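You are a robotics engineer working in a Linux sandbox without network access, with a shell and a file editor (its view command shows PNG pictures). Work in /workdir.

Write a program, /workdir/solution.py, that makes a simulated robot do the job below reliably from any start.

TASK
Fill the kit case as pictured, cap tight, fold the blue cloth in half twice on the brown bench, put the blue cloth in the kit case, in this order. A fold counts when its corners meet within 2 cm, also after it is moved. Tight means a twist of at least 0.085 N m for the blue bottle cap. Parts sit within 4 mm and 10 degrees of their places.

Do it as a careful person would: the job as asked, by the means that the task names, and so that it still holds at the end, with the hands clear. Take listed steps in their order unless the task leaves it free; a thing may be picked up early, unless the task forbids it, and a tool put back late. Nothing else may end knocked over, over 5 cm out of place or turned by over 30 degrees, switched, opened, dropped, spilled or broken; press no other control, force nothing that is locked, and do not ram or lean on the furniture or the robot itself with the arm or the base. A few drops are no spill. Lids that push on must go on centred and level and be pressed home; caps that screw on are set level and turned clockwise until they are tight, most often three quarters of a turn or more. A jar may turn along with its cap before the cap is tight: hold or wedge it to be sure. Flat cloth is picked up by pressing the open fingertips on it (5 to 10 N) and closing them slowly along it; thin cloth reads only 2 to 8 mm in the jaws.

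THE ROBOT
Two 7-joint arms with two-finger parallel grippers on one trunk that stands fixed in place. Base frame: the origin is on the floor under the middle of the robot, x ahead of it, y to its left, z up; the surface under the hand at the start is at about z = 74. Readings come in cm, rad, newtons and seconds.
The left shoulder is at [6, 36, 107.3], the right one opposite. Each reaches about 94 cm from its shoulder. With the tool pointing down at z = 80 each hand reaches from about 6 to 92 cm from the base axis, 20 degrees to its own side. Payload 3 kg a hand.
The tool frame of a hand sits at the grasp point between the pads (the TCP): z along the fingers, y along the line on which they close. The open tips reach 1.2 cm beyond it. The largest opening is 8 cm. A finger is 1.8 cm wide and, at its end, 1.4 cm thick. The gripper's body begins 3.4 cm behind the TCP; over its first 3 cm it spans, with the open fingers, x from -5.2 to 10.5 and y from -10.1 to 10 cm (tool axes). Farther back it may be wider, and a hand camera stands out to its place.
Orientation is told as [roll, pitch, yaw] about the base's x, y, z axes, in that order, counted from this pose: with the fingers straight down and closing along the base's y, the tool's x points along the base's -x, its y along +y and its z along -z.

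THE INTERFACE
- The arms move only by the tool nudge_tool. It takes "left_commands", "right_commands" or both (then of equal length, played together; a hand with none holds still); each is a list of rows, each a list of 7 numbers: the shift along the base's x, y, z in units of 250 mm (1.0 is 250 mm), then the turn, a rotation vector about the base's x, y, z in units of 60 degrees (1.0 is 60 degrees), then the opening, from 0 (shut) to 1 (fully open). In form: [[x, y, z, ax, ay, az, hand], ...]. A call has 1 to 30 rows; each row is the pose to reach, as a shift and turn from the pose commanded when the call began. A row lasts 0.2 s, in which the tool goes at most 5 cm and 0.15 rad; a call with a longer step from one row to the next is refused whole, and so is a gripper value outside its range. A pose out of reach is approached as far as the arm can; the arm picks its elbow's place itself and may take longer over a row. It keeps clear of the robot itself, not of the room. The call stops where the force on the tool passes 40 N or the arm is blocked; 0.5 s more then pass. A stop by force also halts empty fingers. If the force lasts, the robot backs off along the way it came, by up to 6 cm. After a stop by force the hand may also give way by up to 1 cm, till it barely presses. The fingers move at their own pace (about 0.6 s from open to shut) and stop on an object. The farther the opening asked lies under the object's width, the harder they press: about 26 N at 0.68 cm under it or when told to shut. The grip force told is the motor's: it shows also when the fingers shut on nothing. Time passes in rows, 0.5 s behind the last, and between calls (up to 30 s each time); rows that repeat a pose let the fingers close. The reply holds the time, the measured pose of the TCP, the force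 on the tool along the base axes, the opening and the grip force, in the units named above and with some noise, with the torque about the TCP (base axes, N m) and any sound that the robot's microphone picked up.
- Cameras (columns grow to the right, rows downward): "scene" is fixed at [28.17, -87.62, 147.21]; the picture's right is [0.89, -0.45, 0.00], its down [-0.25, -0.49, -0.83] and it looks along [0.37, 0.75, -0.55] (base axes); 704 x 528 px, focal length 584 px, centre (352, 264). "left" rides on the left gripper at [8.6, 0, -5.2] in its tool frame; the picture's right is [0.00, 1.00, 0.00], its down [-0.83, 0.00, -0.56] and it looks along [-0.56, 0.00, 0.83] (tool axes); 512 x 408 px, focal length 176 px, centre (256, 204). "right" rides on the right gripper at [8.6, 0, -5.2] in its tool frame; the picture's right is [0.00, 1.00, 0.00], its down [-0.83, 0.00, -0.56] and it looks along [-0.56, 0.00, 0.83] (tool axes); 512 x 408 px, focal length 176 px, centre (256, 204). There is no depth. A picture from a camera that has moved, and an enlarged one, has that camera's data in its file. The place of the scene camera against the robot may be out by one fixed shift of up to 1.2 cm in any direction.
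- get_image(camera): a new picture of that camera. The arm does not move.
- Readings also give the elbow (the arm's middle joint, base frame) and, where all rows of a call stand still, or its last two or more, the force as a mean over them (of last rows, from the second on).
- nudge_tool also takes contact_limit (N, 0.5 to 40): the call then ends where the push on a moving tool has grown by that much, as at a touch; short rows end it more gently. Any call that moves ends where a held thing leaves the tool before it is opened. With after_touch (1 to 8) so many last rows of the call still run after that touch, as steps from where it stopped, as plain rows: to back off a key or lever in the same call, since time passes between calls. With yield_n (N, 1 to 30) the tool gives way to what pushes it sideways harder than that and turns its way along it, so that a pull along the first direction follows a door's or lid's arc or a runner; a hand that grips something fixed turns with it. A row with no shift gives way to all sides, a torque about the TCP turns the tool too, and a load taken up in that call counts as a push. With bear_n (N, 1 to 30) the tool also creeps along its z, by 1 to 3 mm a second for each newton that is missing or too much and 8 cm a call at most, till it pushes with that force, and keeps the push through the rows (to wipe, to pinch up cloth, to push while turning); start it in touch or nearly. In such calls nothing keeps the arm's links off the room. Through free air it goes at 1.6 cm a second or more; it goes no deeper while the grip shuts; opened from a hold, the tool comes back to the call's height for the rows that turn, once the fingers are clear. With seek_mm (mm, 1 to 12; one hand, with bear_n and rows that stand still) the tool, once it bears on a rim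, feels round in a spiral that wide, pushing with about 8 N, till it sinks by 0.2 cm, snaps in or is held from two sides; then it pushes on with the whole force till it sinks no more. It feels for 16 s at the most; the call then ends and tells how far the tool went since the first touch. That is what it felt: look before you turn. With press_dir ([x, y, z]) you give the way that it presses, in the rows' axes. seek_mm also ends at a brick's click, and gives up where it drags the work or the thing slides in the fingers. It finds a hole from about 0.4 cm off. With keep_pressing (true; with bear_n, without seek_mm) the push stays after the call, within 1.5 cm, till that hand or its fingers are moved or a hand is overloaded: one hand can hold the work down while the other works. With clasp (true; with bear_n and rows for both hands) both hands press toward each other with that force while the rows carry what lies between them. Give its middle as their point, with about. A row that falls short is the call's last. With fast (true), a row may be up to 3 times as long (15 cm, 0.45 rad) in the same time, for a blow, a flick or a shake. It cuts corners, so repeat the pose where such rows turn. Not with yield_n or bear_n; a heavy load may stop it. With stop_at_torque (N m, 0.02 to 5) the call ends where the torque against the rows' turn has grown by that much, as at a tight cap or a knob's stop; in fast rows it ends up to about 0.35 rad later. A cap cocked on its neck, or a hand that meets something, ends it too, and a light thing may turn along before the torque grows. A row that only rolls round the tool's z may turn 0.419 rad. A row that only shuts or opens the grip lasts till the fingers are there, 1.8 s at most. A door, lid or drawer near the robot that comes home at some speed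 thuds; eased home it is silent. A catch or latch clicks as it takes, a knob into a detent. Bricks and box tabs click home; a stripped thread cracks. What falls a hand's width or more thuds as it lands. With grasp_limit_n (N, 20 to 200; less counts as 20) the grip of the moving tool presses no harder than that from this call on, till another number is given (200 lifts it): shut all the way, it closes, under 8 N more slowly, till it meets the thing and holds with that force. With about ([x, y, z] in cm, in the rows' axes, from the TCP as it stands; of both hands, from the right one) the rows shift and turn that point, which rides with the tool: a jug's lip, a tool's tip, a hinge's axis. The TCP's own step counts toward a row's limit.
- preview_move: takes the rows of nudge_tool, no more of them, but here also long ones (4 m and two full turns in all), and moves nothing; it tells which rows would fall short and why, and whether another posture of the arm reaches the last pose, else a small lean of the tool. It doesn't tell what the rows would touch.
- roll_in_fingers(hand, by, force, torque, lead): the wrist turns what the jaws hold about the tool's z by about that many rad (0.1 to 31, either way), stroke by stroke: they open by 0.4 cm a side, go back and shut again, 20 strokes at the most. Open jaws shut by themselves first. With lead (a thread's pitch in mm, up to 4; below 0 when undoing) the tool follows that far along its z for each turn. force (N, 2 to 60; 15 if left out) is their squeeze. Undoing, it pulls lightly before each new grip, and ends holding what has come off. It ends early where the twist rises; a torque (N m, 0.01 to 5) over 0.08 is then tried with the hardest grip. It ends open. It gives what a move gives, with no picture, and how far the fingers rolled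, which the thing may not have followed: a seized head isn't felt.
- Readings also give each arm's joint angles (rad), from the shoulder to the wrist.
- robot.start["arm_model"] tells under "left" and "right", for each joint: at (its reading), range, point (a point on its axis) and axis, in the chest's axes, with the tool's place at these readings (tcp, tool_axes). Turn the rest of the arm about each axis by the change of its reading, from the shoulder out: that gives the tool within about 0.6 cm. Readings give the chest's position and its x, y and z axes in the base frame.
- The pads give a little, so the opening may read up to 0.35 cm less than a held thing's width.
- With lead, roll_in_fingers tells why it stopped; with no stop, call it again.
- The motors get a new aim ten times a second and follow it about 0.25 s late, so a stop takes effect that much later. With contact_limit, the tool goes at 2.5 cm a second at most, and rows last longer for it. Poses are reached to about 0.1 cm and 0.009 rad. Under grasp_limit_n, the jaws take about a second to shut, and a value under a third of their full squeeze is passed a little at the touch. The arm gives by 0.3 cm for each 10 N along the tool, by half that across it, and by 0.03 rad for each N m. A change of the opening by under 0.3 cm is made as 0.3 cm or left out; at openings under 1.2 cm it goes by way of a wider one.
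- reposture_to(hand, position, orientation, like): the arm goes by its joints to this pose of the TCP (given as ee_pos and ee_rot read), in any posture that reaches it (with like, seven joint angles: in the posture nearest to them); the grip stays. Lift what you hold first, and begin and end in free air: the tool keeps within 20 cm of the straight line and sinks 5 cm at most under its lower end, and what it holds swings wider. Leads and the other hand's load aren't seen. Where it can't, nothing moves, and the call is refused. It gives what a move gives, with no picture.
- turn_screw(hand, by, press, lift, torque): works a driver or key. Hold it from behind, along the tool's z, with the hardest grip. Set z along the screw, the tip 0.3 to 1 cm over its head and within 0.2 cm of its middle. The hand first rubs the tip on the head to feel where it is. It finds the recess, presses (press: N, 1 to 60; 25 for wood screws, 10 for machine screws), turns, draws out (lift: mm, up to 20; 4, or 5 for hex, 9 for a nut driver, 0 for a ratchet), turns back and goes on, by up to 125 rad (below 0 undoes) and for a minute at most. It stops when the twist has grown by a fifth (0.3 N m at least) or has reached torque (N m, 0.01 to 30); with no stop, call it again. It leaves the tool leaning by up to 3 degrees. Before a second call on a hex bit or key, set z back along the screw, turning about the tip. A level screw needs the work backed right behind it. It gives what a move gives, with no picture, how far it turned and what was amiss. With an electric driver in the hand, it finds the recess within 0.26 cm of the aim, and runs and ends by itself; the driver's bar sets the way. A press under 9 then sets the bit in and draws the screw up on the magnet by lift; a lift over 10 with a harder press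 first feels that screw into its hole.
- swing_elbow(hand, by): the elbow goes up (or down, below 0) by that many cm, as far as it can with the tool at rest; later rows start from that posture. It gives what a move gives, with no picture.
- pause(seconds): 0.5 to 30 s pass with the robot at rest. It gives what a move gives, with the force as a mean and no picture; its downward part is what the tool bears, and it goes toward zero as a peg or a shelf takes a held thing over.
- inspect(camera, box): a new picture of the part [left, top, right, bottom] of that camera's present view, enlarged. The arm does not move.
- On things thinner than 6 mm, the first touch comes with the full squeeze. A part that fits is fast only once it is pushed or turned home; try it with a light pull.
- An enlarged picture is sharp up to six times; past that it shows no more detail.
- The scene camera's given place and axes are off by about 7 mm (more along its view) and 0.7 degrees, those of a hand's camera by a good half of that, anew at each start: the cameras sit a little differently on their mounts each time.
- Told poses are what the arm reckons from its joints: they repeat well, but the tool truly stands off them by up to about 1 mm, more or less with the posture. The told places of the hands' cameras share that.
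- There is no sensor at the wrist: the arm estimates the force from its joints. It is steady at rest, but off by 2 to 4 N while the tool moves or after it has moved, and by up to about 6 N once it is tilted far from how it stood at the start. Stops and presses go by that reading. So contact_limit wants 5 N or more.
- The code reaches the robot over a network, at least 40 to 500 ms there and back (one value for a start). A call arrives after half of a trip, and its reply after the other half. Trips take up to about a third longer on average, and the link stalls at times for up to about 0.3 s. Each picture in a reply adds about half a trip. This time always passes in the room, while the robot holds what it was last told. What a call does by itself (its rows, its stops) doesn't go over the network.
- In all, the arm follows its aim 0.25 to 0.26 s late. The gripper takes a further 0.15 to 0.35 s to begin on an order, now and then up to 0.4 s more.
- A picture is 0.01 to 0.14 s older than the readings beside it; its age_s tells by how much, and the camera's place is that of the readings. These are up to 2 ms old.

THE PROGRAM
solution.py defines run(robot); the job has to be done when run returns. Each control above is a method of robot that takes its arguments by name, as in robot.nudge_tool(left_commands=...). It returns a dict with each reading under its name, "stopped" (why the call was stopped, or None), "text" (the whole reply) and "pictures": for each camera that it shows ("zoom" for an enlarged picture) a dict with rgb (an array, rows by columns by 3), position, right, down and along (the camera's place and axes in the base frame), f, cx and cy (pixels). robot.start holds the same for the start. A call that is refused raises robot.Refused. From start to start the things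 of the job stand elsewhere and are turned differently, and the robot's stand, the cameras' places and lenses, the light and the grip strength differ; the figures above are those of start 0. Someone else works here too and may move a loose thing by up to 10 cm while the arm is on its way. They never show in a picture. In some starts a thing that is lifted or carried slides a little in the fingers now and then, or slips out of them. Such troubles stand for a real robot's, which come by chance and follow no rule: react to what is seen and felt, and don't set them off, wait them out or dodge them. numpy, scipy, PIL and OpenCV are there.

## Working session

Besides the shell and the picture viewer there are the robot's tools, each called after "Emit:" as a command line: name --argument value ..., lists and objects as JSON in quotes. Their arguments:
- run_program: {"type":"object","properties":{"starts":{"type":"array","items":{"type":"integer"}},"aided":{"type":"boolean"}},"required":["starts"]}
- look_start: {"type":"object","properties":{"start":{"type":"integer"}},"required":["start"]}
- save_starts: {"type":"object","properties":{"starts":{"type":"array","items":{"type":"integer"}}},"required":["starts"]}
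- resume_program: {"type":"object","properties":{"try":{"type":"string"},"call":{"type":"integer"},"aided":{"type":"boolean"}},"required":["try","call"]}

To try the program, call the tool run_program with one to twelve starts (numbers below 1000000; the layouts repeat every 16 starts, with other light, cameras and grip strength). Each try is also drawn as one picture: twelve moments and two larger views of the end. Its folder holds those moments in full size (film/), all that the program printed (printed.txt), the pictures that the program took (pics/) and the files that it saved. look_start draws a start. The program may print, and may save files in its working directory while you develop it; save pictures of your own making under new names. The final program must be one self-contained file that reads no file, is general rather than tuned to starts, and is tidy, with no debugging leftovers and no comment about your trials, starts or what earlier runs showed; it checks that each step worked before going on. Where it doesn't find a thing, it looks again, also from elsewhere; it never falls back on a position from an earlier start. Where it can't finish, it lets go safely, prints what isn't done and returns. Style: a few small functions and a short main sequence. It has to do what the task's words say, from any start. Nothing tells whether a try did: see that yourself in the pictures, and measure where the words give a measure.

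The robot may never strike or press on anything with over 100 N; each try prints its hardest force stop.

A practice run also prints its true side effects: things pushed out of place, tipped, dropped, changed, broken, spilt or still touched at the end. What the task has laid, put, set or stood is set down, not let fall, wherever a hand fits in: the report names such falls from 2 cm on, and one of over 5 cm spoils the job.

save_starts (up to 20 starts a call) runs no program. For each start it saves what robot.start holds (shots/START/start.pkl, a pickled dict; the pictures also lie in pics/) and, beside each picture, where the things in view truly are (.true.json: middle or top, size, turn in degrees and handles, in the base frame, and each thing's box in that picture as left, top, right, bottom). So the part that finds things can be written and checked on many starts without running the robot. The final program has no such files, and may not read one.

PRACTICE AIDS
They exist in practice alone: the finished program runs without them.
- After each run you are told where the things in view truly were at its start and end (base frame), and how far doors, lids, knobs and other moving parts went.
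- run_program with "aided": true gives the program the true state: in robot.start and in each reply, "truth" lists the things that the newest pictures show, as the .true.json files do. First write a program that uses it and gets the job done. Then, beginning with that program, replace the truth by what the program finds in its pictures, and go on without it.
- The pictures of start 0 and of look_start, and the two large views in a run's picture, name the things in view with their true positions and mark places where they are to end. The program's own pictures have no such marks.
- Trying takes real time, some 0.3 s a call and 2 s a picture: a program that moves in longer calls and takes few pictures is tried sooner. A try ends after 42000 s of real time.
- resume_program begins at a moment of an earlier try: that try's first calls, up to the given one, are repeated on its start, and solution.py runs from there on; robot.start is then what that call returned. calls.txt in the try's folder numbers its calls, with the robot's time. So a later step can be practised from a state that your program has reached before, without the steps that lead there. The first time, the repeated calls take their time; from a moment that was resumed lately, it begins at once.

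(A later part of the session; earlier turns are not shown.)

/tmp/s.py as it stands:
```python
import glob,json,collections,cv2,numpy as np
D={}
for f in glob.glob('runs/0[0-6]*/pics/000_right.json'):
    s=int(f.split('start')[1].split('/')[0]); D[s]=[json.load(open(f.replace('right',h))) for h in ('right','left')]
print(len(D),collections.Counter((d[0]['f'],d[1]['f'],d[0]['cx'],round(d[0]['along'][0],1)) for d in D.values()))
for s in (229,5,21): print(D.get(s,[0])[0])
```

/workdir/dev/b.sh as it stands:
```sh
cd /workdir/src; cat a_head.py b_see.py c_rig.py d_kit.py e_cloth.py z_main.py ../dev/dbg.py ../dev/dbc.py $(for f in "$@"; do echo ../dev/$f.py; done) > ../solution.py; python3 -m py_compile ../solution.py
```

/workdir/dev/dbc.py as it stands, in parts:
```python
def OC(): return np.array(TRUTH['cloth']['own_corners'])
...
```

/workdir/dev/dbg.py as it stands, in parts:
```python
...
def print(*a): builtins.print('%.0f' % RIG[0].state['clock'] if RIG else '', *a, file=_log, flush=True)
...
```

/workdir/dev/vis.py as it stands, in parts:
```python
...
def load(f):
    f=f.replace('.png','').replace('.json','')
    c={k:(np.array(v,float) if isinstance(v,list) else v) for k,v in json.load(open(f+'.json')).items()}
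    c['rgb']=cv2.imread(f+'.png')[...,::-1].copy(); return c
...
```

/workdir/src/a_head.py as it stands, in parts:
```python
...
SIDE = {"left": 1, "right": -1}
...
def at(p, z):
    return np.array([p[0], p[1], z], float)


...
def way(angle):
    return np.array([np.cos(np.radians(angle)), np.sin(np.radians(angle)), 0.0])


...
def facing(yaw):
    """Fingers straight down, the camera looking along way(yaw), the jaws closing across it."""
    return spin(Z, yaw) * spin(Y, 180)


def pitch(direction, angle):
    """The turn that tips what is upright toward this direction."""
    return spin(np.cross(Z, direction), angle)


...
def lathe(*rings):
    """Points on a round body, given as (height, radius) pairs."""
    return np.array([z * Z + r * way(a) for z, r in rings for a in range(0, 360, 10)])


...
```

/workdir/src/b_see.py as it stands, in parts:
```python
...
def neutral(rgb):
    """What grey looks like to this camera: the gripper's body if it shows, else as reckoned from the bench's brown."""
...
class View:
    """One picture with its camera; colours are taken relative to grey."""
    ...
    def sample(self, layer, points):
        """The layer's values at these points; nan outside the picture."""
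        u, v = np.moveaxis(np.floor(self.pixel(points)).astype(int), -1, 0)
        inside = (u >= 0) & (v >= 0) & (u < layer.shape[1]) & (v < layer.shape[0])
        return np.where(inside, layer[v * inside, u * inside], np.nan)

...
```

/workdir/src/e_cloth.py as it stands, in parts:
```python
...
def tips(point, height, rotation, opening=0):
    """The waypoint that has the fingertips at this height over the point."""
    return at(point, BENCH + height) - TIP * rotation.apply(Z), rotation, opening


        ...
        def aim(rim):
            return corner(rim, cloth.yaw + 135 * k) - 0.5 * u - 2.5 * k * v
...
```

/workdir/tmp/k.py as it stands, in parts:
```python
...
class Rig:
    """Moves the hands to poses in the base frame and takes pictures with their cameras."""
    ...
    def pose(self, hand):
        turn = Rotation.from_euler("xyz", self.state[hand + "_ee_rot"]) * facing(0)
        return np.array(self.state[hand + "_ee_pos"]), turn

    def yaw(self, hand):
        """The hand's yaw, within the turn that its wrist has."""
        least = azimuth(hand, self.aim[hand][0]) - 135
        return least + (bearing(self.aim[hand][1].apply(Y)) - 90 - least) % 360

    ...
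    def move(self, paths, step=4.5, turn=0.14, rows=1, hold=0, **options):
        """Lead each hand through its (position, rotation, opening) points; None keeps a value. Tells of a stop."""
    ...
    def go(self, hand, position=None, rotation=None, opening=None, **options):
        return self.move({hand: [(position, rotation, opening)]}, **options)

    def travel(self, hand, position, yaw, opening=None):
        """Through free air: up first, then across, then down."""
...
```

```bash
cd /workdir; cat > dev/pn.py <<'E'
import sys,glob,cv2,numpy as np
W=int(sys.argv[1]); cols=1600//W; ims=[]
for a in sys.argv[2:]:
    r,k=a.split(':')
    d=glob.glob(f'/workdir/runs/{r.replace("_","_start")}')[0]
    for i in k.split(','):
        im=cv2.resize(cv2.imread(glob.glob(d+'/pics/%03d_*.png'%int(i))[0]),(W,W*4//5),interpolation=cv2.INTER_AREA); cv2.putText(im,r+':'+i,(3,14),0,.5,(0,255,255),1); ims.append(im)
cols=min(cols,len(ims))
while len(ims)%cols: ims.append(ims[0]*0)
cv2.imwrite('/workdir/tmp/a.png',np.vstack([np.hstack(ims[i:i+cols]) for i in range(0,len(ims),cols)]))
E
mkdir -p keep; cp -r runs/196_start373/pics keep/373pics; cp -r runs/196_start366/pics keep/366pics; cp -r runs/196_start370/pics keep/370pics; python3 dev/pn.py 400 196_373:254,263,278,298,302,306,310
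```

```text
(no output)
```

View /workdir/tmp/a.png

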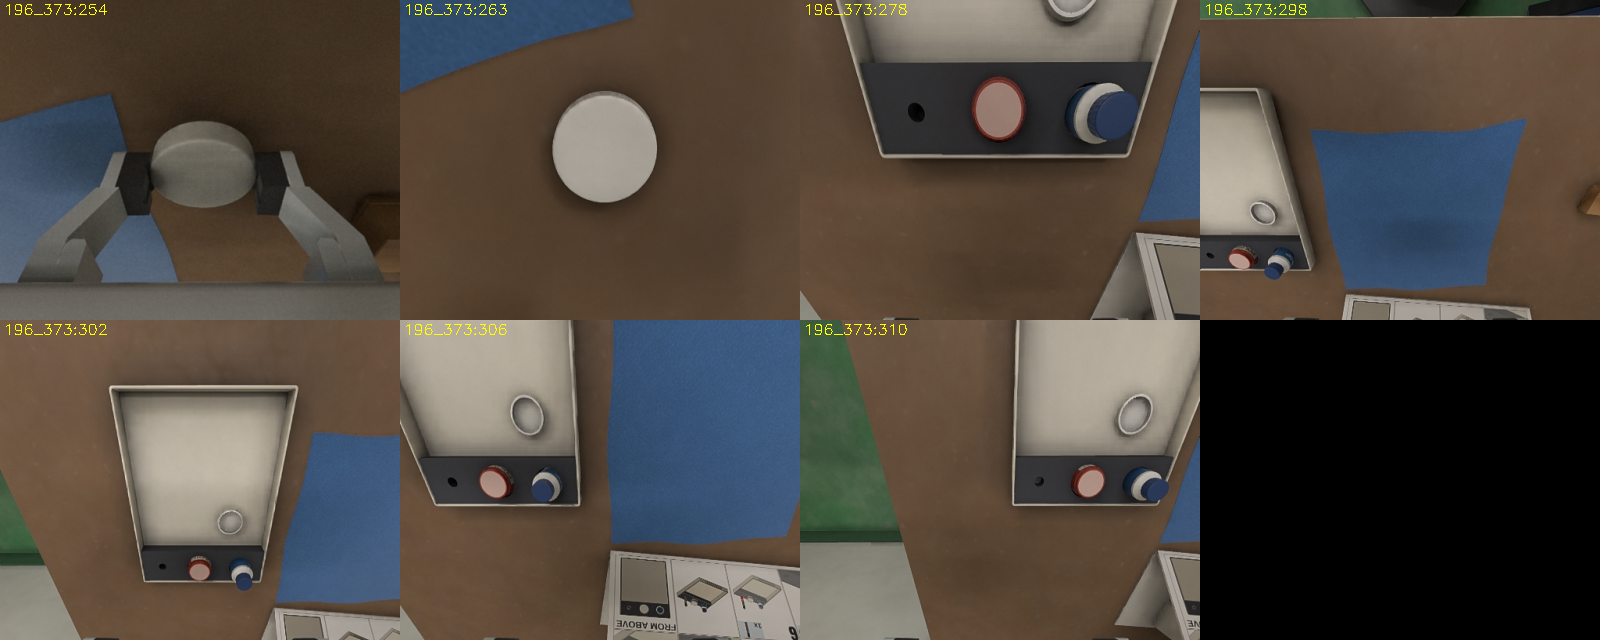

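```bash
cd /workdir; ls dev/*.py | tr '\n' ' '; cat > dev/ld.py <<'E'
import sys, json, glob, numpy as np, cv2
src = ''.join(open('/workdir/src/%s.py' % n).read() for n in ('a_head', 'b_see', 'c_rig', 'd_kit', 'e_cloth'))
exec(src)
np.set_printoptions(precision=2, suppress=True, linewidth=200)
def pic(f):
    j = json.load(open(f[:-4] + '.json')); j['rgb'] = cv2.imread(f)[..., ::-1]; return j
def view(d, n, hand='right'):
    return View(pic(glob.glob(d + '/%03d_*.png' % n)[0]), neutral(pic(d + '/000_%s.png' % hand)['rgb']), np.zeros(6))
E
cat keep/373pics/302_zoom.json | head -c 600; cat > tmp/t.py <<'E'
exec(open('/workdir/dev/ld.py').read())
ims = []
for n in (298, 302, 306, 310):
    v = view('keep/373pics', n); p = np.array([57.1, -27.5, 74.4])
    print(n, *['r%.1f w%.2f p%.2f l%.2f |' % (r, *[np.nanmedian(v.sample(l, p + lathe((z, r)))) for l in (v.warm, v.purple, v.light)]) for z, r in ((0.2, 0.5), (0.3, 1.4), (1, 1.9), (0, 2.6), (0, 3.5))])
    ims.append(np.vstack([cv2.resize(np.uint8(np.clip(v.warm * 800, 0, 255)), (400, 320)), cv2.resize(np.uint8(v.masks['white']) * 255, (400, 320))]))
cv2.imwrite('tmp/a.png', np.hstack(ims))
E
python3 tmp/t.py
```

```text
dev/col.py dev/d.py dev/d2.py dev/d_kit_v12.py dev/dbc.py dev/dbg.py dev/e1.py dev/e10.py dev/e11.py dev/e12.py dev/e13.py dev/e14.py dev/e15.py dev/e2.py dev/e3.py dev/e4.py dev/e5.py dev/e6.py dev/e7.py dev/e8.py dev/e9.py dev/e_cloth_v1.py dev/e_cloth_v10.py dev/e_cloth_v11.py dev/e_cloth_v12.py dev/e_cloth_v2.py dev/e_cloth_v3.py dev/e_cloth_v4.py dev/e_cloth_v5.py dev/e_cloth_v6.py dev/e_cloth_v7.py dev/e_cloth_v8.py dev/e_cloth_v9.py dev/e_head.py dev/f1.py dev/f1p.py dev/f2.py dev/f3.py dev/f4.py dev/f5.py dev/f6.py dev/fallback_100.py dev/fallback_196.py dev/film.py dev/full.py dev/g1.py dev/g2.py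 dev/grid.py dev/h0.py dev/h1.py dev/h10.py dev/h11.py dev/h12.py dev/h13.py dev/h14.py dev/h15.py dev/h16.py dev/h17.py dev/h2.py dev/h3.py dev/h4.py dev/h5.py dev/h6.py dev/h7.py dev/h8.py dev/h9.py dev/k1.py dev/k2.py dev/kit.py dev/l8.py dev/last.py dev/lastn.py dev/lastp.py dev/lib0.py dev/m.py dev/mk.py dev/multi.py dev/n1.py dev/n2.py dev/n3.py dev/n4.py dev/n5.py dev/o1.py dev/o2.py dev/o3.py dev/o4.py dev/o5.py dev/o6.py dev/o7.py dev/off.py dev/p1.py dev/pk.py dev/pn.py dev/pp.py dev/ps.py dev/r.py dev/r1.py dev/s1.py dev/s2.py dev/sh.py dev/sheet.py dev/side.py dev/st.py dev/sub.py dev/t1.py dev/t2.py dev/t3.py dev/t4.py dev/t5.py dev/t_m.py dev/t_pk.py dev/t_pk2.py dev/t_w.py dev/t_w2.py dev/ta.py dev/table.py dev/u.py dev/u1.py dev/v.py dev/vis.py dev/vs.py dev/w1.py dev/w2.py dev/w3.py dev/w4.py dev/w5.py dev/w6.py dev/z.py {"position": [43.99, -31.92, 109.17], "right": [-0.0003, 1.0, -0.0016], "down": [0.8265, 0.0012, 0.5628], "along": [0.5628, -0.0011, -0.8266], "f": 281.2, "cx": 256.0, "cy": 326.4, "age_s": 0.087}298 r0.5 w0.01 p0.02 l1.98 | r1.4 w0.03 p0.02 l1.56 | r1.9 w0.06 p0.01 l2.07 | r2.6 w0.07 p0.00 l1.88 | r3.5 w0.07 p0.00 l2.09 |
302 r0.5 w0.03 p0.01 l1.73 | r1.4 w0.04 p0.01 l1.52 | r1.9 w0.05 p0.00 l1.53 | r2.6 w0.09 p-0.00 l1.61 | r3.5 w0.09 p-0.01 l1.76 |
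306 r0.5 w0.03 p0.01 l2.00 | r1.4 w0.03 p0.01 l1.45 | r1.9 w0.04 p0.01 l1.82 | r2.6 w0.09 p-0.01 l1.77 | r3.5 w0.08 p-0.01 l1.99 |
310 r0.5 w0.01 p0.02 l2.21 | r1.4 w0.02 p0.02 l1.90 | r1.9 w0.05 p0.01 l1.25 | r2.6 w0.07 p-0.00 l2.05 | r3.5 w0.07 p0.00 l2.13 |
```

View /workdir/tmp/a.png

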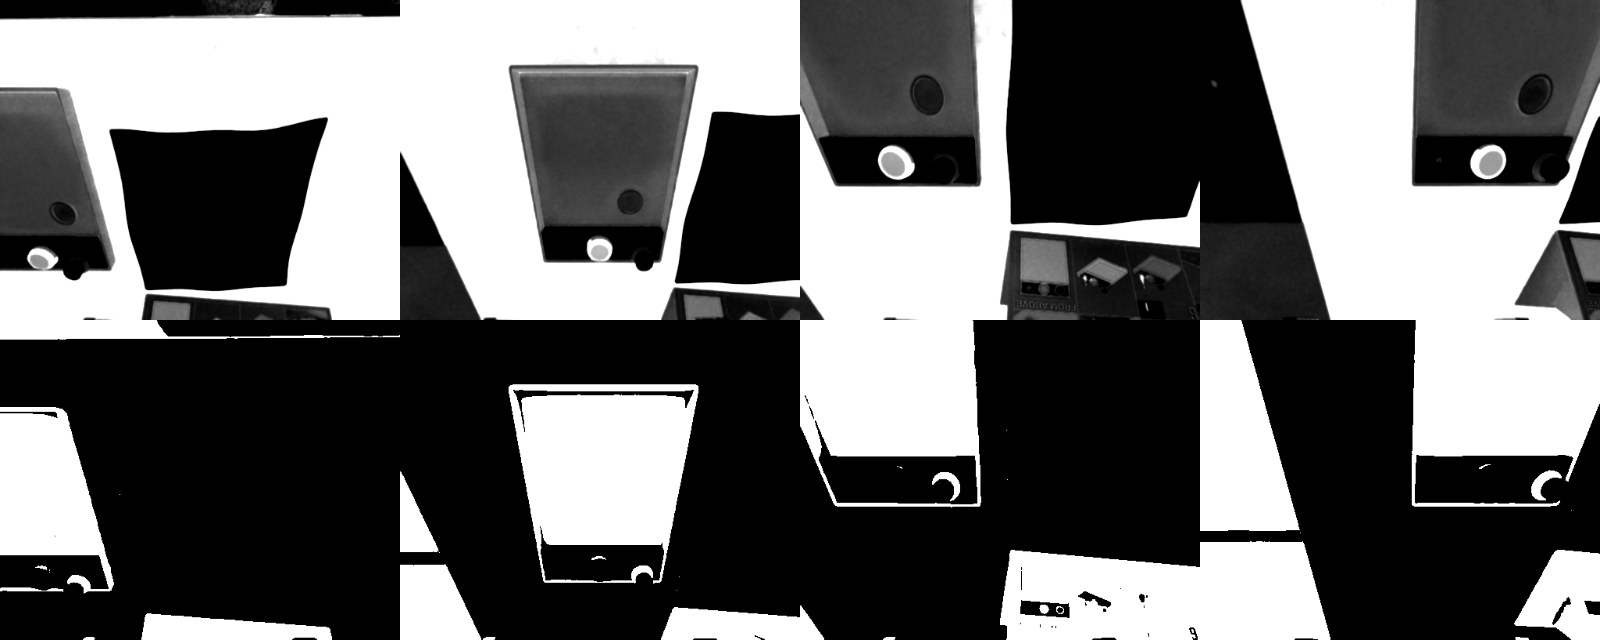

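```bash
cd /workdir; python3 dev/pn.py 400 196_366:312,313,321,325,328,330,344,352,354,369,379
```

```text
(no output)
```

View /workdir/tmp/a.png

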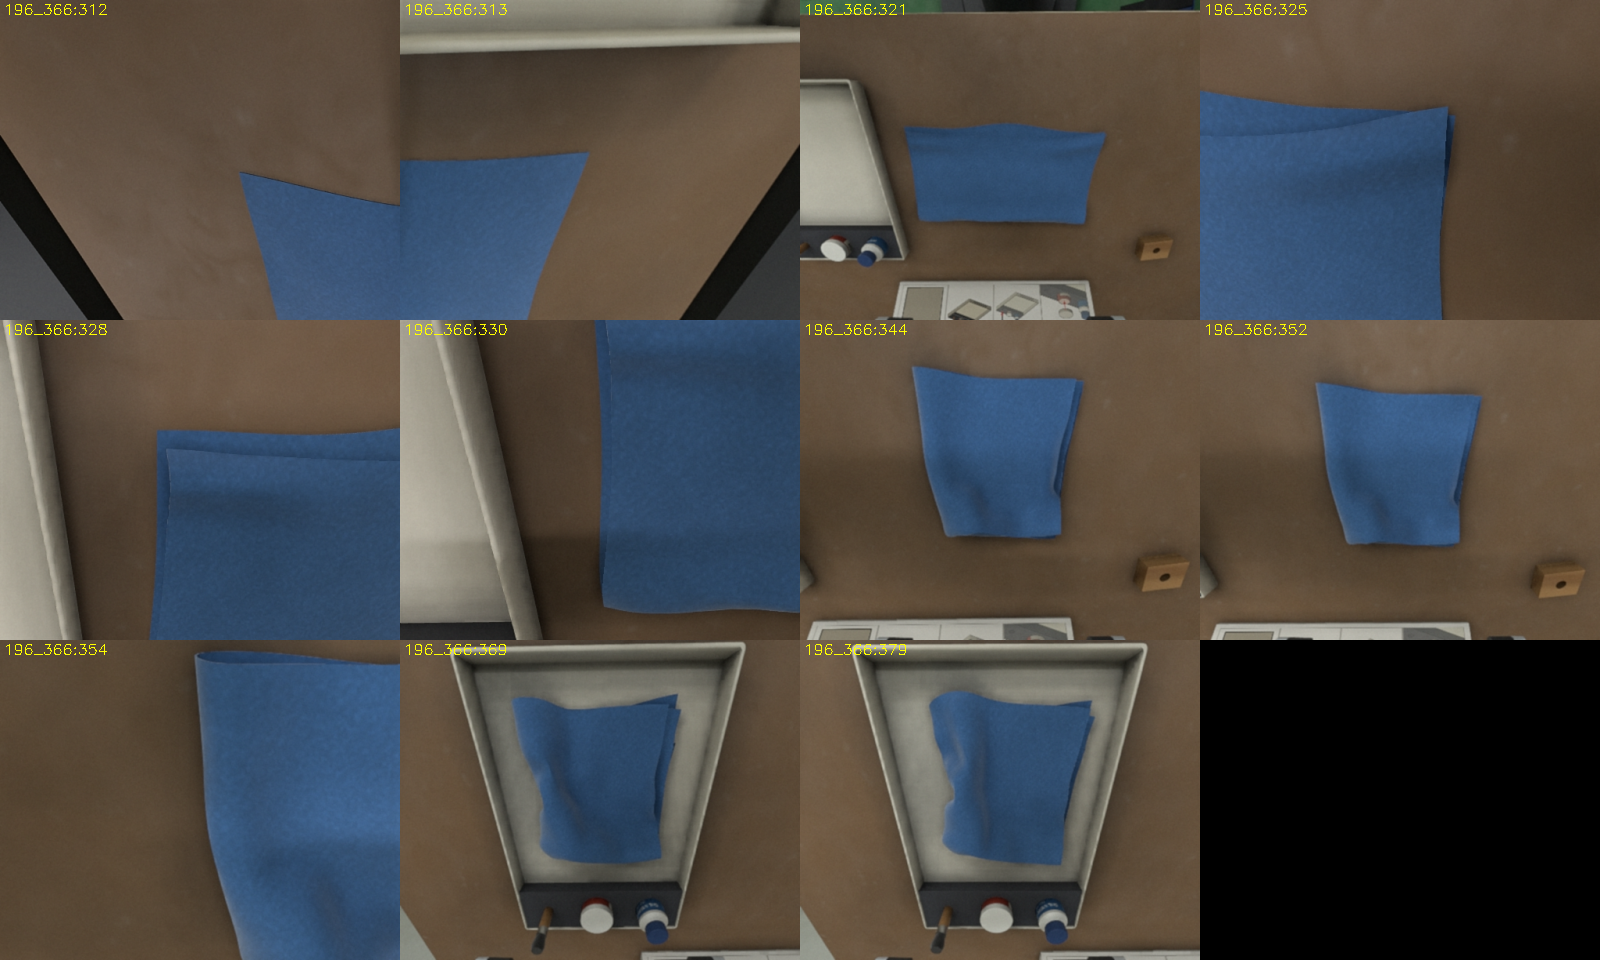

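```bash
cd /workdir; python3 dev/pn.py 400 196_370:339,343,345,347,361,369,371,384,391; tail -50 runs/196_start366/calls.txt | awk '{printf "%s:%s ", $1, substr($4,1,3)}'; echo;  tail -50 runs/196_start370/calls.txt | awk '{printf "%s:%s ", $1, substr($4,1,3)}'; cat dev/dbc.py | head -40
```

```text
284:nud 285:ins 286:nud 287:ins 288:nud 289:nud 290:nud 291:nud 292:nud 293:nud 294:nud 295:nud 296:nud 297:nud 298:rep 299:nud 300:ins 301:nud 302:nud 303:rep 304:nud 305:ins 306:rep 307:nud 308:ins 309:nud 310:ins 311:nud 312:nud 313:nud 314:nud 315:nud 316:nud 317:nud 318:nud 319:nud 320:rep 321:nud 322:rep 323:nud 324:ins 325:nud 326:nud 327:nud 328:nud 329:rep 330:nud 331:rep 332:nud 333:ins 
295:ins 296:nud 297:nud 298:ins 299:nud 300:ins 301:nud 302:ins 303:nud 304:nud 305:nud 306:nud 307:nud 308:nud 309:nud 310:nud 311:nud 312:nud 313:rep 314:nud 315:ins 316:nud 317:nud 318:rep 319:nud 320:ins 321:rep 322:nud 323:ins 324:nud 325:ins 326:nud 327:nud 328:nud 329:nud 330:nud 331:nud 332:nud 333:nud 334:nud 335:rep 336:nud 337:ins 338:nud 339:nud 340:nud 341:nud 342:rep 343:nud 344:ins 
def OC(): return np.array(TRUTH['cloth']['own_corners'])
def S2(tag, r=None):
    if 'cloth' not in TRUTH: return print(tag, r and r.size.round(1))
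    t = TRUTH['cloth']; c = OC()[[3, 0, 1, 2]]; d = c[1:]-c[0]
    print(tag, 'x', *['%4.1f' % v for v in d[:, 0]], ' y', *['%4.1f' % v for v in d[:, 1]], ' z', *['%3.1f' % v for v in d[:, 2]], 'top %.1f' % (t['top_z']-74), r and r.size.round(1), 'SP %.1f' % cdist(c, c).max())
wrap(None, 'pinch', lambda r, rig, h, *a: print('  shut #%d' % rig.robot.n, h, HELD['t'] + '=%s' % rig.width(h)))
wrap(None, 'unjam', lambda r, rig, h: print('  shut #%d UNJAM' % rig.robot.n, 'u%s' % rig.width(h)))
wrap(None, 'shortfall', lambda r, b: print('short %.1f' % r))
def _sv(r, b, near, size, h):
    if h == 0.3: print('f1err', *((OC()[0]-OC()[3]).round(1), (OC()[1]-OC()[2]).round(1)) if TRUTH else (), r.size.round(1))
    if h > 0.4: S2('case ' if h > 0.8 else 'fold2', r)
wrap(None, 'survey_cloth', _sv)
wrap(None, 'keep_cloth', None, lambda rig, *h: (rig.state['stopped'] or min(map(rig.width, h)) < 0.15) and print('keep #%d' % rig.robot.n, [rig.width(k) for k in h]))
def _tl(r, rig, h, point, rot, o):
    R = rig.pose(h)[1]; HELD['t'] = 't%.1f/%.2f' % (abs(np.degrees(np.arcsin(R.apply(Y)[2]))), r - point[2] - TIP)
wrap(None, 'touch', _tl)

Patch.size = property(lambda s: np.array([np.ptp(s.rim @ way(s.yaw + a)) for a in (0, 90)]))
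```

View /workdir/tmp/a.png

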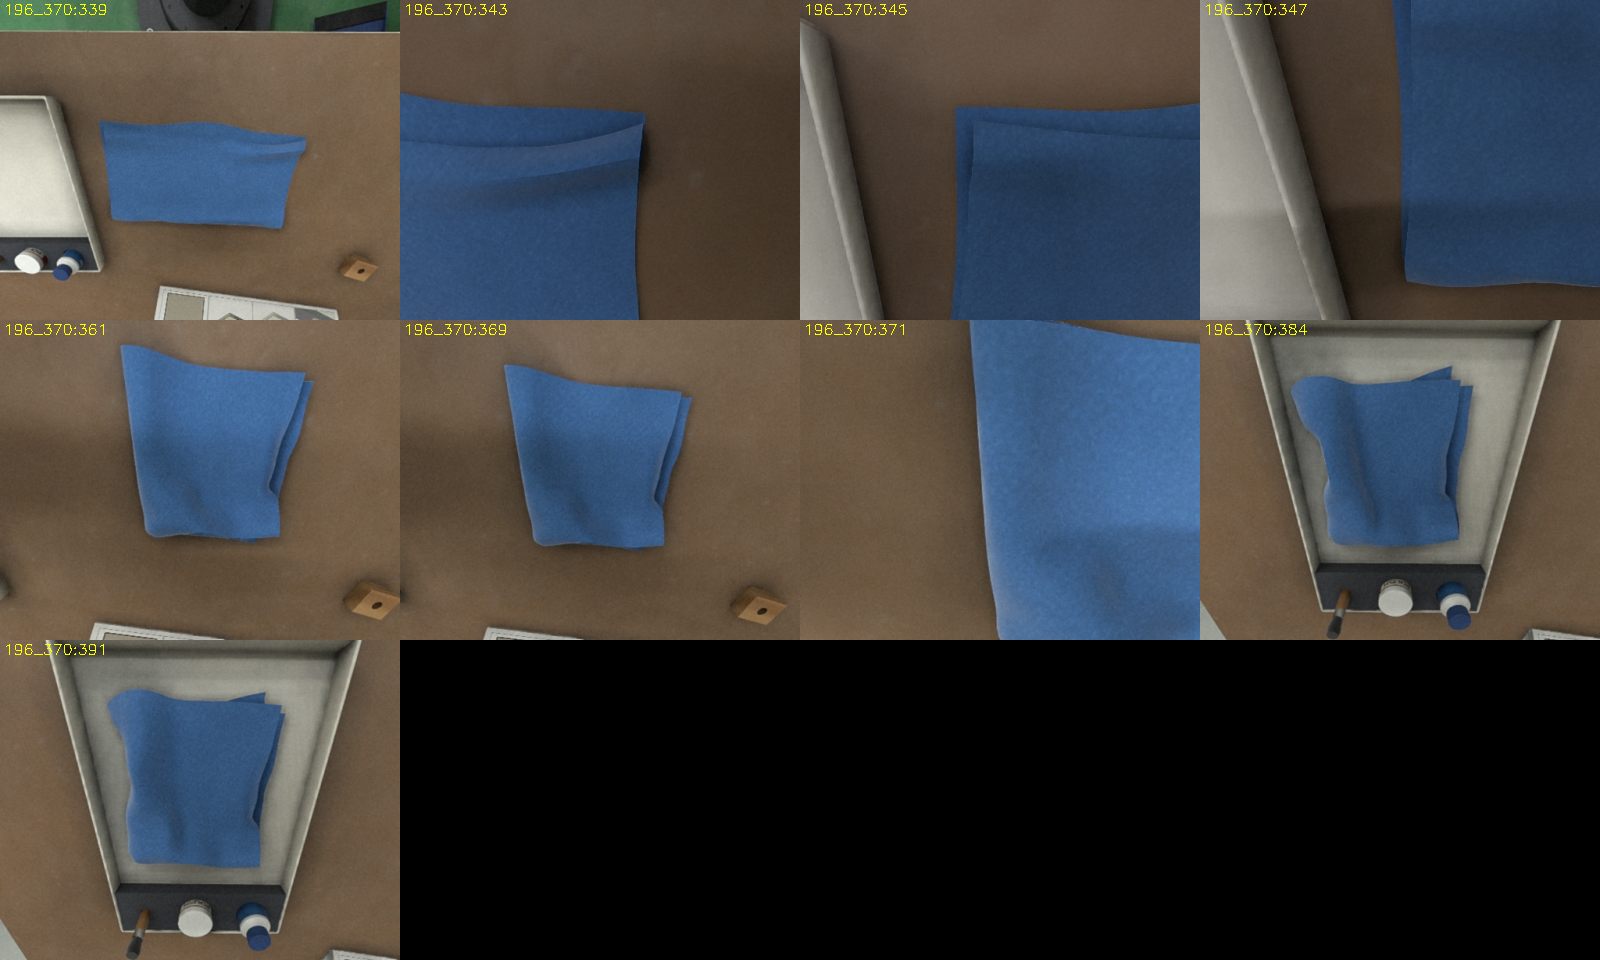

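```bash
cd /workdir; cat > dev/rp.py <<'E'

def run(robot):
    rig = Rig(robot); rig.aim["right"] = (*rig.pose("right"), 0)
    def shot(tag):
        p = rig.pose("right")[0]; sc = robot.start["pictures"].get("scene") or rig.robot.get_image(camera="scene")["pictures"]["scene"]
        l = np.array([sc[k] for k in ("right", "down", "along")]) @ (at(p, 78) + 5 * Y - sc["position"]); u, v = sc["cx"] + sc["f"] * l[0] / l[2], sc["cy"] + sc["f"] * l[1] / l[2]
        rig.robot.get_image(camera="right"); rig.robot.get_image(camera="left")
        builtins.print(tag, p, OC()[[3, 0, 1, 2]].tolist())
    rig.travel("left", np.array([30, 25, 92.]), 0, 8)
    rig.go("left", np.array([30, 25, 88.]), pitch(Y, 25) * facing(90))
    shot('pinched')
    pin = at(rig.pose("right")[0], 74); taken = facing(rig.yaw("right")); v = way(rig.yaw("right") + 90); trail = Y; yaw = 0
    end = np.array([36.1 - 2.3, -32 - 1.75 - 1.4, 74])
    def over(behind, height, lean, opening=0):
        return tips(end + behind * trail, height, pitch(trail, lean) * facing(yaw), opening)
    for k, w in enumerate([tips(pin, 3, taken), tips(pin + 2.5 * v, 11.5, taken), over(16.5, 11.5, 0), over(12.5, 6, 0), over(5, 5, 0), over(1, 3, 12), over(0, 2.4, 12)]):
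        rig.move({"right": [w]}, step=1.5 if k < 3 else 1.2); shot(k)
E
cat > dev/nopic.py <<'E'

_n0 = Rig.__init__
def _n(s, robot):
    for h in SIDE:
        if h not in robot.start.get("pictures", {}): robot.start.setdefault("pictures", {})[h] = robot.get_image(camera=h)["pictures"][h]
    _n0(s, robot)
Rig.__init__ = _n
E
sh dev/b.sh nopic rp
```

```text
(no output)
```

Emit:
resume_program --try "196_start366" --call 315 --aided true

```text
start 366: the program ran to its end; ended at 601 s after 35 calls; force stops 0; side effects: silver cloth is still touched; picture: runs/197_start366/film.png
truly, at the start (base frame, cm): silver dip bottle middle [62.8, 29.0, 77.6], turned -15.0 degrees; red polish pot middle [58.5, 36.8, 76.1], turned 176.0 degrees; round brush middle [51.1, 27.1, 79.2], turned 98.0 degrees; blue bottle cap middle [31.4, 29.9, 74.8], turned -59.0 degrees; white pot lid middle [40.1, 24.7, 74.5], turned -43.0 degrees; blue cloth middle [43.3, 0.8, 74.0], its own corners [[28.4, 17.2, 74.1], [27.0, -13.0, 74.1], [57.3, -15.0, 74.1], [58.7, 15.2, 74.1]], 100% lying open; brown bench top [54.0, -2.0, 74.0], turned -90.0 degrees; kit case top [36.0, -32.0, 74.4], turned -90.0 degrees; care kit leaflet middle [70.1, -4.0, 87.3], turned -90.0 degrees; brush block middle [51.1, 27.1, 75.2], turned -82.0 degrees; kit case middle [39.0, -32.0, 75.5], turned -90.0 degrees
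truly, at the end (base frame, cm): silver dip bottle middle [49.7, -25.4, 78.0], turned -33.0 degrees; blue bottle cap middle [49.7, -25.4, 81.0], turned 76.0 degrees; blue cloth middle [35.2, -31.5, 75.8], its own corners [[27.5, -25.0, 74.5], [28.4, -24.9, 75.1], [28.4, -26.1, 75.1], [31.1, -24.7, 74.5]], 20% lying open; brown bench top [54.0, -2.0, 74.0], turned -90.0 degrees; kit case top [36.1, -32.0, 74.4], turned -90.0 degrees; kit case middle [39.1, -32.0, 75.5], turned -90.0 degrees; brush block middle [51.0, 27.2, 75.2], turned -82.0 degrees
pinched [36.46  4.12 75.69] [[32.7, 14.8, 74.1], [32.1, 15.0, 74.1], [32.3, 14.7, 75.0], [32.0, 13.7, 75.1]]
0 [36.47  4.15 78.28] [[32.6, 14.4, 74.1], [32.2, 14.7, 74.1], [32.4, 14.3, 74.8], [32.1, 13.3, 74.9]]
1 [36.53  6.69 86.74] [[33.7, 3.5, 74.0], [30.2, 8.0, 75.4], [31.5, 9.7, 75.4], [31.7, 9.6, 76.5]]
2 [ 33.77 -18.61  86.72] [[31.9, -19.7, 74.1], [27.3, -18.4, 75.5], [28.4, -16.4, 75.3], [28.6, -16.5, 76.4]]
3 [ 33.77 -22.61  81.24] [[30.3, -21.1, 74.3], [27.3, -19.9, 74.1], [28.4, -17.1, 74.1], [28.5, -16.3, 74.1]]
4 [ 33.76 -30.06  80.23] [[30.7, -21.9, 74.5], [27.5, -21.6, 75.2], [28.4, -21.6, 75.7], [28.4, -22.6, 75.1]]
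5 [ 33.78 -33.85  78.2 ] [[31.0, -24.1, 74.5], [27.5, -24.2, 74.5], [28.4, -24.1, 75.2], [28.4, -25.4, 75.2]]
6 [ 33.85 -34.79  77.57] [[31.1, -24.7, 74.5], [27.5, -25.0, 74.5], [28.4, -24.9, 75.1], [28.4, -26.1, 75.1]]
```

```bash
cd /workdir; ls runs/197_start366/pics/*.png | xargs -n1 basename | tr '\n' ' '; python3 - <<'E'
import glob, cv2, numpy as np
fs = sorted(glob.glob('runs/197_start366/pics/*.png'))
R = [f for f in fs if 'right' in f][-8:]; L = [f for f in fs if 'left' in f][-8:]
k = [0, 1, 2, 3]
cv2.imwrite('tmp/a.png', np.vstack([np.hstack([cv2.resize(cv2.imread(R[i])[60:340, 80:430], (400, 320)) for i in k]), np.hstack([cv2.resize(cv2.imread(L[i])[20:260, 106:406], (400, 320)) for i in k])]))
E
```

```text
362_left.png 363_right.png 366_scene.png 367_right.png 368_left.png 370_scene.png 371_right.png 372_left.png 374_scene.png 375_right.png 376_left.png 378_scene.png 379_right.png 380_left.png 382_scene.png 383_right.png 384_left.png 386_scene.png 387_right.png 388_left.png 390_scene.png 391_right.png 392_left.png 394_scene.png 395_right.png 396_left.png 
```

View /workdir/tmp/a.png

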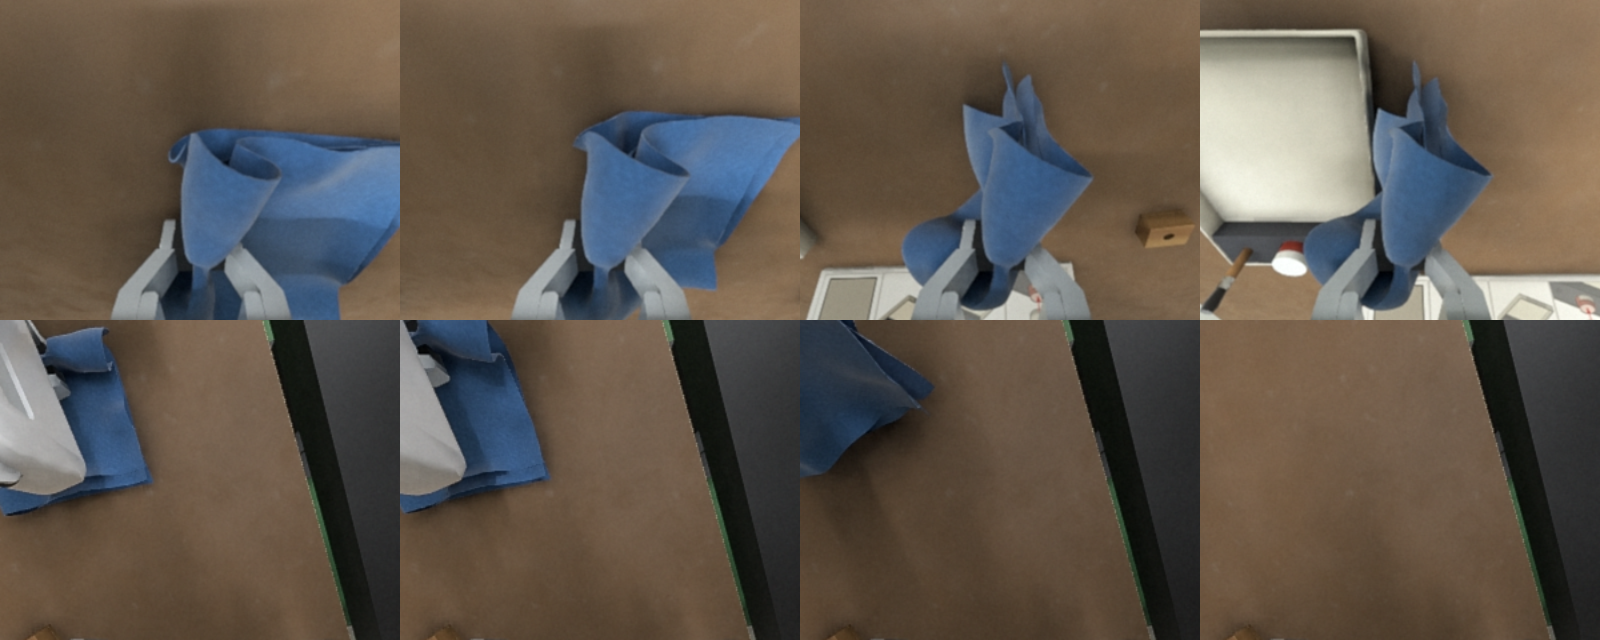

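```bash
cd /workdir; cat > dev/rp.py <<'E'

def run(robot):
    rig = Rig(robot); rig.aim["right"] = (*rig.pose("right"), 0)
    def shot(tag):
        rig.robot.get_image(camera="right"); c = OC()[[3, 0, 1, 2]]; d = c[1:] - c[0]
        builtins.print(tag, (c[0] - rig.pose("right")[0])[:2].round(1), 'x', d[:, 0].round(1), 'y', d[:, 1].round(1), 'SP %.1f' % cdist(c, c).max())
    shot('pinched')
    pin = at(rig.pose("right")[0], 74); taken = facing(rig.yaw("right")); v = way(rig.yaw("right") + 90); trail = Y; yaw = 0
    end = np.array([HOME[0] - 2.3, HOME[1] - 1.75 - 1.4, 74])
    def over(behind, height, lean, opening=0):
        return tips(end + behind * trail, height, pitch(trail, lean) * facing(yaw), opening)
    first, second = eval(PATH)
    rig.move({"right": first}, step=1.5); shot(1)
    rig.move({"right": second}, step=1.2); shot(2)
    rig.go("right", *over(-3, 2.4, 12, 7), rows=4, hold=2)
    rig.go("right", *over(-3, 12, 0, 7), step=1.5); shot(3)
E
cat > tmp/par.py <<'E'
HOME = 36.1, -32
PATH = "[tips(pin, 3, taken), tips(pin + 1.5 * v, 9.5, taken), over(16.5, 9.5, 0)], [over(12.5, 6, 0), over(5, 5, 0), over(1, 3, 12), over(0, 2.4, 12)]"
E
sh dev/b.sh nopic rp ../tmp/par; grep -n "11.5\|'high'\|\"high\"" dev/e_cloth_v{6,7,8,9,10,11}.py | cut -c1-220 | head -12
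```

```text
dev/e_cloth_v6.py:231:    rig.move({"right": [tips(pin, 3, taken), tips(pin + 2.5 * v, 11.5, taken), over(16.5, 11.5, 0)]}, step=1.5)
dev/e_cloth_v7.py:225:    rig.move({"right": [tips(pin, 3, taken), tips(pin + 2.5 * v, 11.5, taken), over(16.5, 11.5, 0)]}, step=1.5)
dev/e_cloth_v8.py:247:    rig.move({"right": [tips(pin, 3, taken), tips(pin + 2.5 * v, 11.5, taken), over(16.5, 11.5, 0)]}, step=1.5)
dev/e_cloth_v9.py:283:    rig.move({"right": [tips(pin, 3, taken), tips(pin + 2.5 * v, 11.5, taken), over(16.5, 11.5, 0)]}, step=1.5)
dev/e_cloth_v10.py:288:    rig.move({"right": [tips(pin, 3, taken), tips(pin + 2.5 * v, 11.5, taken), over(16.5, 11.5, 0)]}, step=1.5)
dev/e_cloth_v11.py:288:    rig.move({"right": [tips(pin, 3, taken), tips(pin + 2.5 * v, 11.5, taken), over(16.5, 11.5, 0)]}, step=1.5)
```

Emit:
resume_program --try "196_start366" --call 315 --aided true

```text
start 366: the program ran to its end; ended at 593 s after 10 calls; force stops 0; side effects: none; picture: runs/198_start366/film.png
truly, at the start (base frame, cm): silver dip bottle middle [62.8, 29.0, 77.6], turned -15.0 degrees; red polish pot middle [58.5, 36.8, 76.1], turned 176.0 degrees; round brush middle [51.1, 27.1, 79.2], turned 98.0 degrees; blue bottle cap middle [31.4, 29.9, 74.8], turned -59.0 degrees; white pot lid middle [40.1, 24.7, 74.5], turned -43.0 degrees; blue cloth middle [43.3, 0.8, 74.0], its own corners [[28.4, 17.2, 74.1], [27.0, -13.0, 74.1], [57.3, -15.0, 74.1], [58.7, 15.2, 74.1]], 100% lying open; brown bench top [54.0, -2.0, 74.0], turned -90.0 degrees; kit case top [36.0, -32.0, 74.4], turned -90.0 degrees; care kit leaflet middle [70.1, -4.0, 87.3], turned -90.0 degrees; brush block middle [51.1, 27.1, 75.2], turned -82.0 degrees; kit case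 middle [39.0, -32.0, 75.5], turned -90.0 degrees
truly, at the end (base frame, cm): red polish pot middle [49.6, -32.5, 76.5], turned 147.0 degrees; round brush middle [49.6, -39.0, 79.1], turned 79.0 degrees; blue bottle cap middle [49.7, -25.4, 81.0], turned 76.0 degrees; white pot lid middle [49.6, -32.5, 78.5], turned -20.0 degrees; blue cloth middle [35.2, -32.7, 75.3], its own corners [[27.7, -25.8, 74.5], [28.4, -25.7, 75.3], [28.4, -26.8, 75.3], [28.8, -25.2, 74.5]], 23% lying open; brown bench top [54.0, -2.0, 74.0], turned -90.0 degrees; kit case top [36.1, -32.0, 74.4], turned -90.0 degrees; kit case middle [39.1, -32.0, 75.5], turned -90.0 degrees; brush block middle [51.0, 27.2, 75.2], turned -82.0 degrees
pinched [-3.9 10.5] x [-0.5 -0.3 -0.5] y [ 0.3 -0.1 -1. ] SP 1.6
1 [-5.3  2.5] x [-0.6  0.5  0.7] y [2.1 3.1 2.6] SP 3.2
2 [-5.1 10.2] x [-1.1 -0.4 -0.3] y [-0.6 -0.5 -1.7] SP 1.9
3 [-4.9 12.8] x [-1.1 -0.4 -0.4] y [-0.6 -0.5 -1.6] SP 1.8
```

```bash
cd /workdir; cat > tmp/par.py <<'E'
HOME = 36.1, -32
PATH = "[tips(pin, 3, taken), tips(pin + 0.5 * v, 8, taken), over(16.5, 8, 0)], [over(12.5, 6, 0), over(5, 5, 0), over(1, 3, 12), over(0, 2.4, 12)]"
E
sh dev/b.sh nopic rp ../tmp/par; cat dev/v.py
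```

```text
VS = [{}, dict(side=0.5), dict(side=0.5, ahead=4.2)]
def run(robot):
    rig = Rig(robot); bench = look_around(rig)
    v = VS[VAR % len(VS)]; P.update(v); print('variant', VAR % len(VS))
    try: attempt(stow, bench, attempt(fold_leftward, bench, attempt(fold_toward_robot, bench)))
    except Failed as e: return print('FAILED', e)
```

Emit:
resume_program --try "196_start366" --call 315 --aided true

```text
start 366: the program ran to its end; ended at 592 s after 10 calls; force stops 0; side effects: none; picture: runs/199_start366/film.png
truly, at the start (base frame, cm): silver dip bottle middle [62.8, 29.0, 77.6], turned -15.0 degrees; red polish pot middle [58.5, 36.8, 76.1], turned 176.0 degrees; round brush middle [51.1, 27.1, 79.2], turned 98.0 degrees; blue bottle cap middle [31.4, 29.9, 74.8], turned -59.0 degrees; white pot lid middle [40.1, 24.7, 74.5], turned -43.0 degrees; blue cloth middle [43.3, 0.8, 74.0], its own corners [[28.4, 17.2, 74.1], [27.0, -13.0, 74.1], [57.3, -15.0, 74.1], [58.7, 15.2, 74.1]], 100% lying open; brown bench top [54.0, -2.0, 74.0], turned -90.0 degrees; kit case top [36.0, -32.0, 74.4], turned -90.0 degrees; care kit leaflet middle [70.1, -4.0, 87.3], turned -90.0 degrees; brush block middle [51.1, 27.1, 75.2], turned -82.0 degrees; kit case middle [39.0, -32.0, 75.5], turned -90.0 degrees
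truly, at the end (base frame, cm): silver dip bottle middle [49.7, -25.4, 78.0], turned -33.0 degrees; red polish pot middle [49.6, -32.5, 76.5], turned 147.0 degrees; round brush middle [49.6, -39.0, 79.1], turned 79.0 degrees; blue bottle cap middle [49.7, -25.4, 81.0], turned 76.0 degrees; white pot lid middle [49.6, -32.5, 78.5], turned -20.0 degrees; blue cloth middle [35.3, -32.8, 75.3], its own corners [[28.0, -25.6, 74.6], [28.4, -25.7, 75.3], [28.4, -26.9, 75.3], [28.8, -25.3, 74.5]], 23% lying open; brown bench top [54.0, -2.0, 74.0], turned -90.0 degrees; kit case top [36.1, -32.0, 74.4], turned -90.0 degrees; kit case middle [39.1, -32.0, 75.5], turned -90.0 degrees; brush block middle [51.0, 27.2, 75.2], turned -82.0 degrees
pinched [-3.9 10.5] x [-0.5 -0.3 -0.5] y [ 0.3 -0.1 -1. ] SP 1.6
1 [-4.9  6.1] x [-0.4 -0.3 -0.2] y [ 0.3  0.1 -0.8] SP 1.2
2 [-5.  10.2] x [-0.8 -0.4 -0.4] y [-0.3 -0.5 -1.7] SP 1.9
3 [-4.9 12.8] x [-0.8 -0.4 -0.4] y [-0.3 -0.4 -1.6] SP 1.8
```

```bash
cd /workdir; cat > tmp/par.py <<'E'
HOME = 36.1, -32
PATH = "[tips(pin, 3, taken), tips(pin + 0.5 * v, 8, taken), over(16.5, 8, 0)], [over(9, 8.5, 0), over(4.5, 7, 0), over(1, 3, 12), over(0, 2.4, 12)]"
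E
sh dev/b.sh nopic rp ../tmp/par
```

```text
(no output)
```

Emit:
resume_program --try "196_start366" --call 315 --aided true

```text
start 366: the program ran to its end; ended at 591 s after 10 calls; force stops 0; side effects: none; picture: runs/200_start366/film.png
truly, at the start (base frame, cm): silver dip bottle middle [62.8, 29.0, 77.6], turned -15.0 degrees; red polish pot middle [58.5, 36.8, 76.1], turned 176.0 degrees; round brush middle [51.1, 27.1, 79.2], turned 98.0 degrees; blue bottle cap middle [31.4, 29.9, 74.8], turned -59.0 degrees; white pot lid middle [40.1, 24.7, 74.5], turned -43.0 degrees; blue cloth middle [43.3, 0.8, 74.0], its own corners [[28.4, 17.2, 74.1], [27.0, -13.0, 74.1], [57.3, -15.0, 74.1], [58.7, 15.2, 74.1]], 100% lying open; brown bench top [54.0, -2.0, 74.0], turned -90.0 degrees; kit case top [36.0, -32.0, 74.4], turned -90.0 degrees; care kit leaflet middle [70.1, -4.0, 87.3], turned -90.0 degrees; brush block middle [51.1, 27.1, 75.2], turned -82.0 degrees; kit case middle [39.0, -32.0, 75.5], turned -90.0 degrees
truly, at the end (base frame, cm): silver dip bottle middle [49.7, -25.4, 78.0], turned -33.0 degrees; red polish pot middle [49.6, -32.5, 76.5], turned 147.0 degrees; round brush middle [49.6, -39.0, 79.1], turned 79.0 degrees; blue bottle cap middle [49.7, -25.4, 81.0], turned 76.0 degrees; white pot lid middle [49.6, -32.5, 78.5], turned -20.0 degrees; blue cloth middle [35.2, -32.5, 75.3], its own corners [[27.9, -25.4, 74.5], [28.4, -25.5, 75.5], [28.5, -26.6, 75.4], [28.4, -25.4, 74.5]], 24% lying open; brown bench top [54.0, -2.0, 74.0], turned -90.0 degrees; kit case top [36.1, -32.0, 74.4], turned -90.0 degrees; kit case middle [39.1, -32.0, 75.5], turned -90.0 degrees; brush block middle [51.0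, 27.2, 75.2], turned -82.0 degrees
pinched [-3.9 10.5] x [-0.5 -0.3 -0.5] y [ 0.3 -0.1 -1. ] SP 1.6
1 [-4.9  6.1] x [-0.4 -0.3 -0.2] y [ 0.3  0.1 -0.8] SP 1.2
2 [-5.4 10. ] x [-0.5  0.   0.2] y [ 0.  -0.2 -1.2] SP 1.7
3 [-5.4 12.8] x [-0.5  0.   0.1] y [ 0.  -0.1 -1.2] SP 1.6
```

```bash
cd /workdir; sed -i 's/^HOME.*/HOME = 41.1, -32/' tmp/par.py; sh dev/b.sh nopic rp ../tmp/par
```

```text
(no output)
```

Emit:
resume_program --try "196_start370" --call 330 --aided true

```text
start 370: the program ran to its end; ended at 717 s after 10 calls; force stops 0; side effects: none; picture: runs/201_start370/film.png
truly, at the start (base frame, cm): silver dip bottle middle [42.5, 35.9, 77.6], turned 15.0 degrees; red polish pot middle [39.1, 20.5, 76.1], turned -105.0 degrees; round brush middle [58.3, 29.7, 79.2], turned 72.0 degrees; blue bottle cap middle [45.2, 17.8, 74.8], turned 147.0 degrees; white pot lid middle [51.2, 25.2, 74.5], turned -174.0 degrees; blue cloth middle [47.2, -3.1, 74.0], its own corners [[30.1, 11.1, 74.1], [33.0, -19.0, 74.1], [63.3, -16.7, 74.1], [60.4, 13.4, 74.1]], 100% lying open; brown bench top [59.0, -2.0, 74.0], turned -90.0 degrees; kit case top [41.0, -32.0, 74.4], turned -90.0 degrees; brush block middle [58.3, 29.7, 75.2], turned -108.0 degrees; care kit leaflet middle [77.0, 8.0, 87.3], turned -101.0 degrees; kit case middle [44.0, -32.0, 75.5], turned -90.0 degrees
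truly, at the end (base frame, cm): silver dip bottle middle [54.7, -25.5, 78.0], turned 116.0 degrees; red polish pot middle [54.6, -32.7, 76.5], turned -95.0 degrees; round brush middle [54.6, -39.1, 79.1], turned 44.0 degrees; blue bottle cap middle [54.7, -25.5, 81.0], turned 10.0 degrees; white pot lid middle [54.6, -32.7, 78.5], turned 171.0 degrees; blue cloth middle [40.2, -33.3, 75.3], its own corners [[32.0, -28.1, 74.6], [33.1, -26.0, 75.1], [32.8, -27.2, 75.1], [32.7, -27.5, 74.5]], 25% lying open; brown bench top [59.0, -2.0, 74.0], turned -90.0 degrees; kit case top [41.1, -32.1, 74.4], turned -90.0 degrees; kit case middle [44.1, -32.1, 75.5], turned -90.0 degrees; brush block middle [58.3, 29.7, 75.2], turned -108.0 degrees
pinched [-4.5  8.9] x [-0.4 -0.1 -0.5] y [0.3 1.4 0.3] SP 1.5
1 [-6.   3.1] x [-0.7  0.2  0.3] y [-0.3  1.8  0.8] SP 2.3
2 [-6.   7.8] x [-0.8  0.3  0.2] y [-0.6  1.5  0.3] SP 2.4
3 [-6.1 10.6] x [-0.7  0.4  0.1] y [-0.6  1.5  0.3] SP 2.4
```

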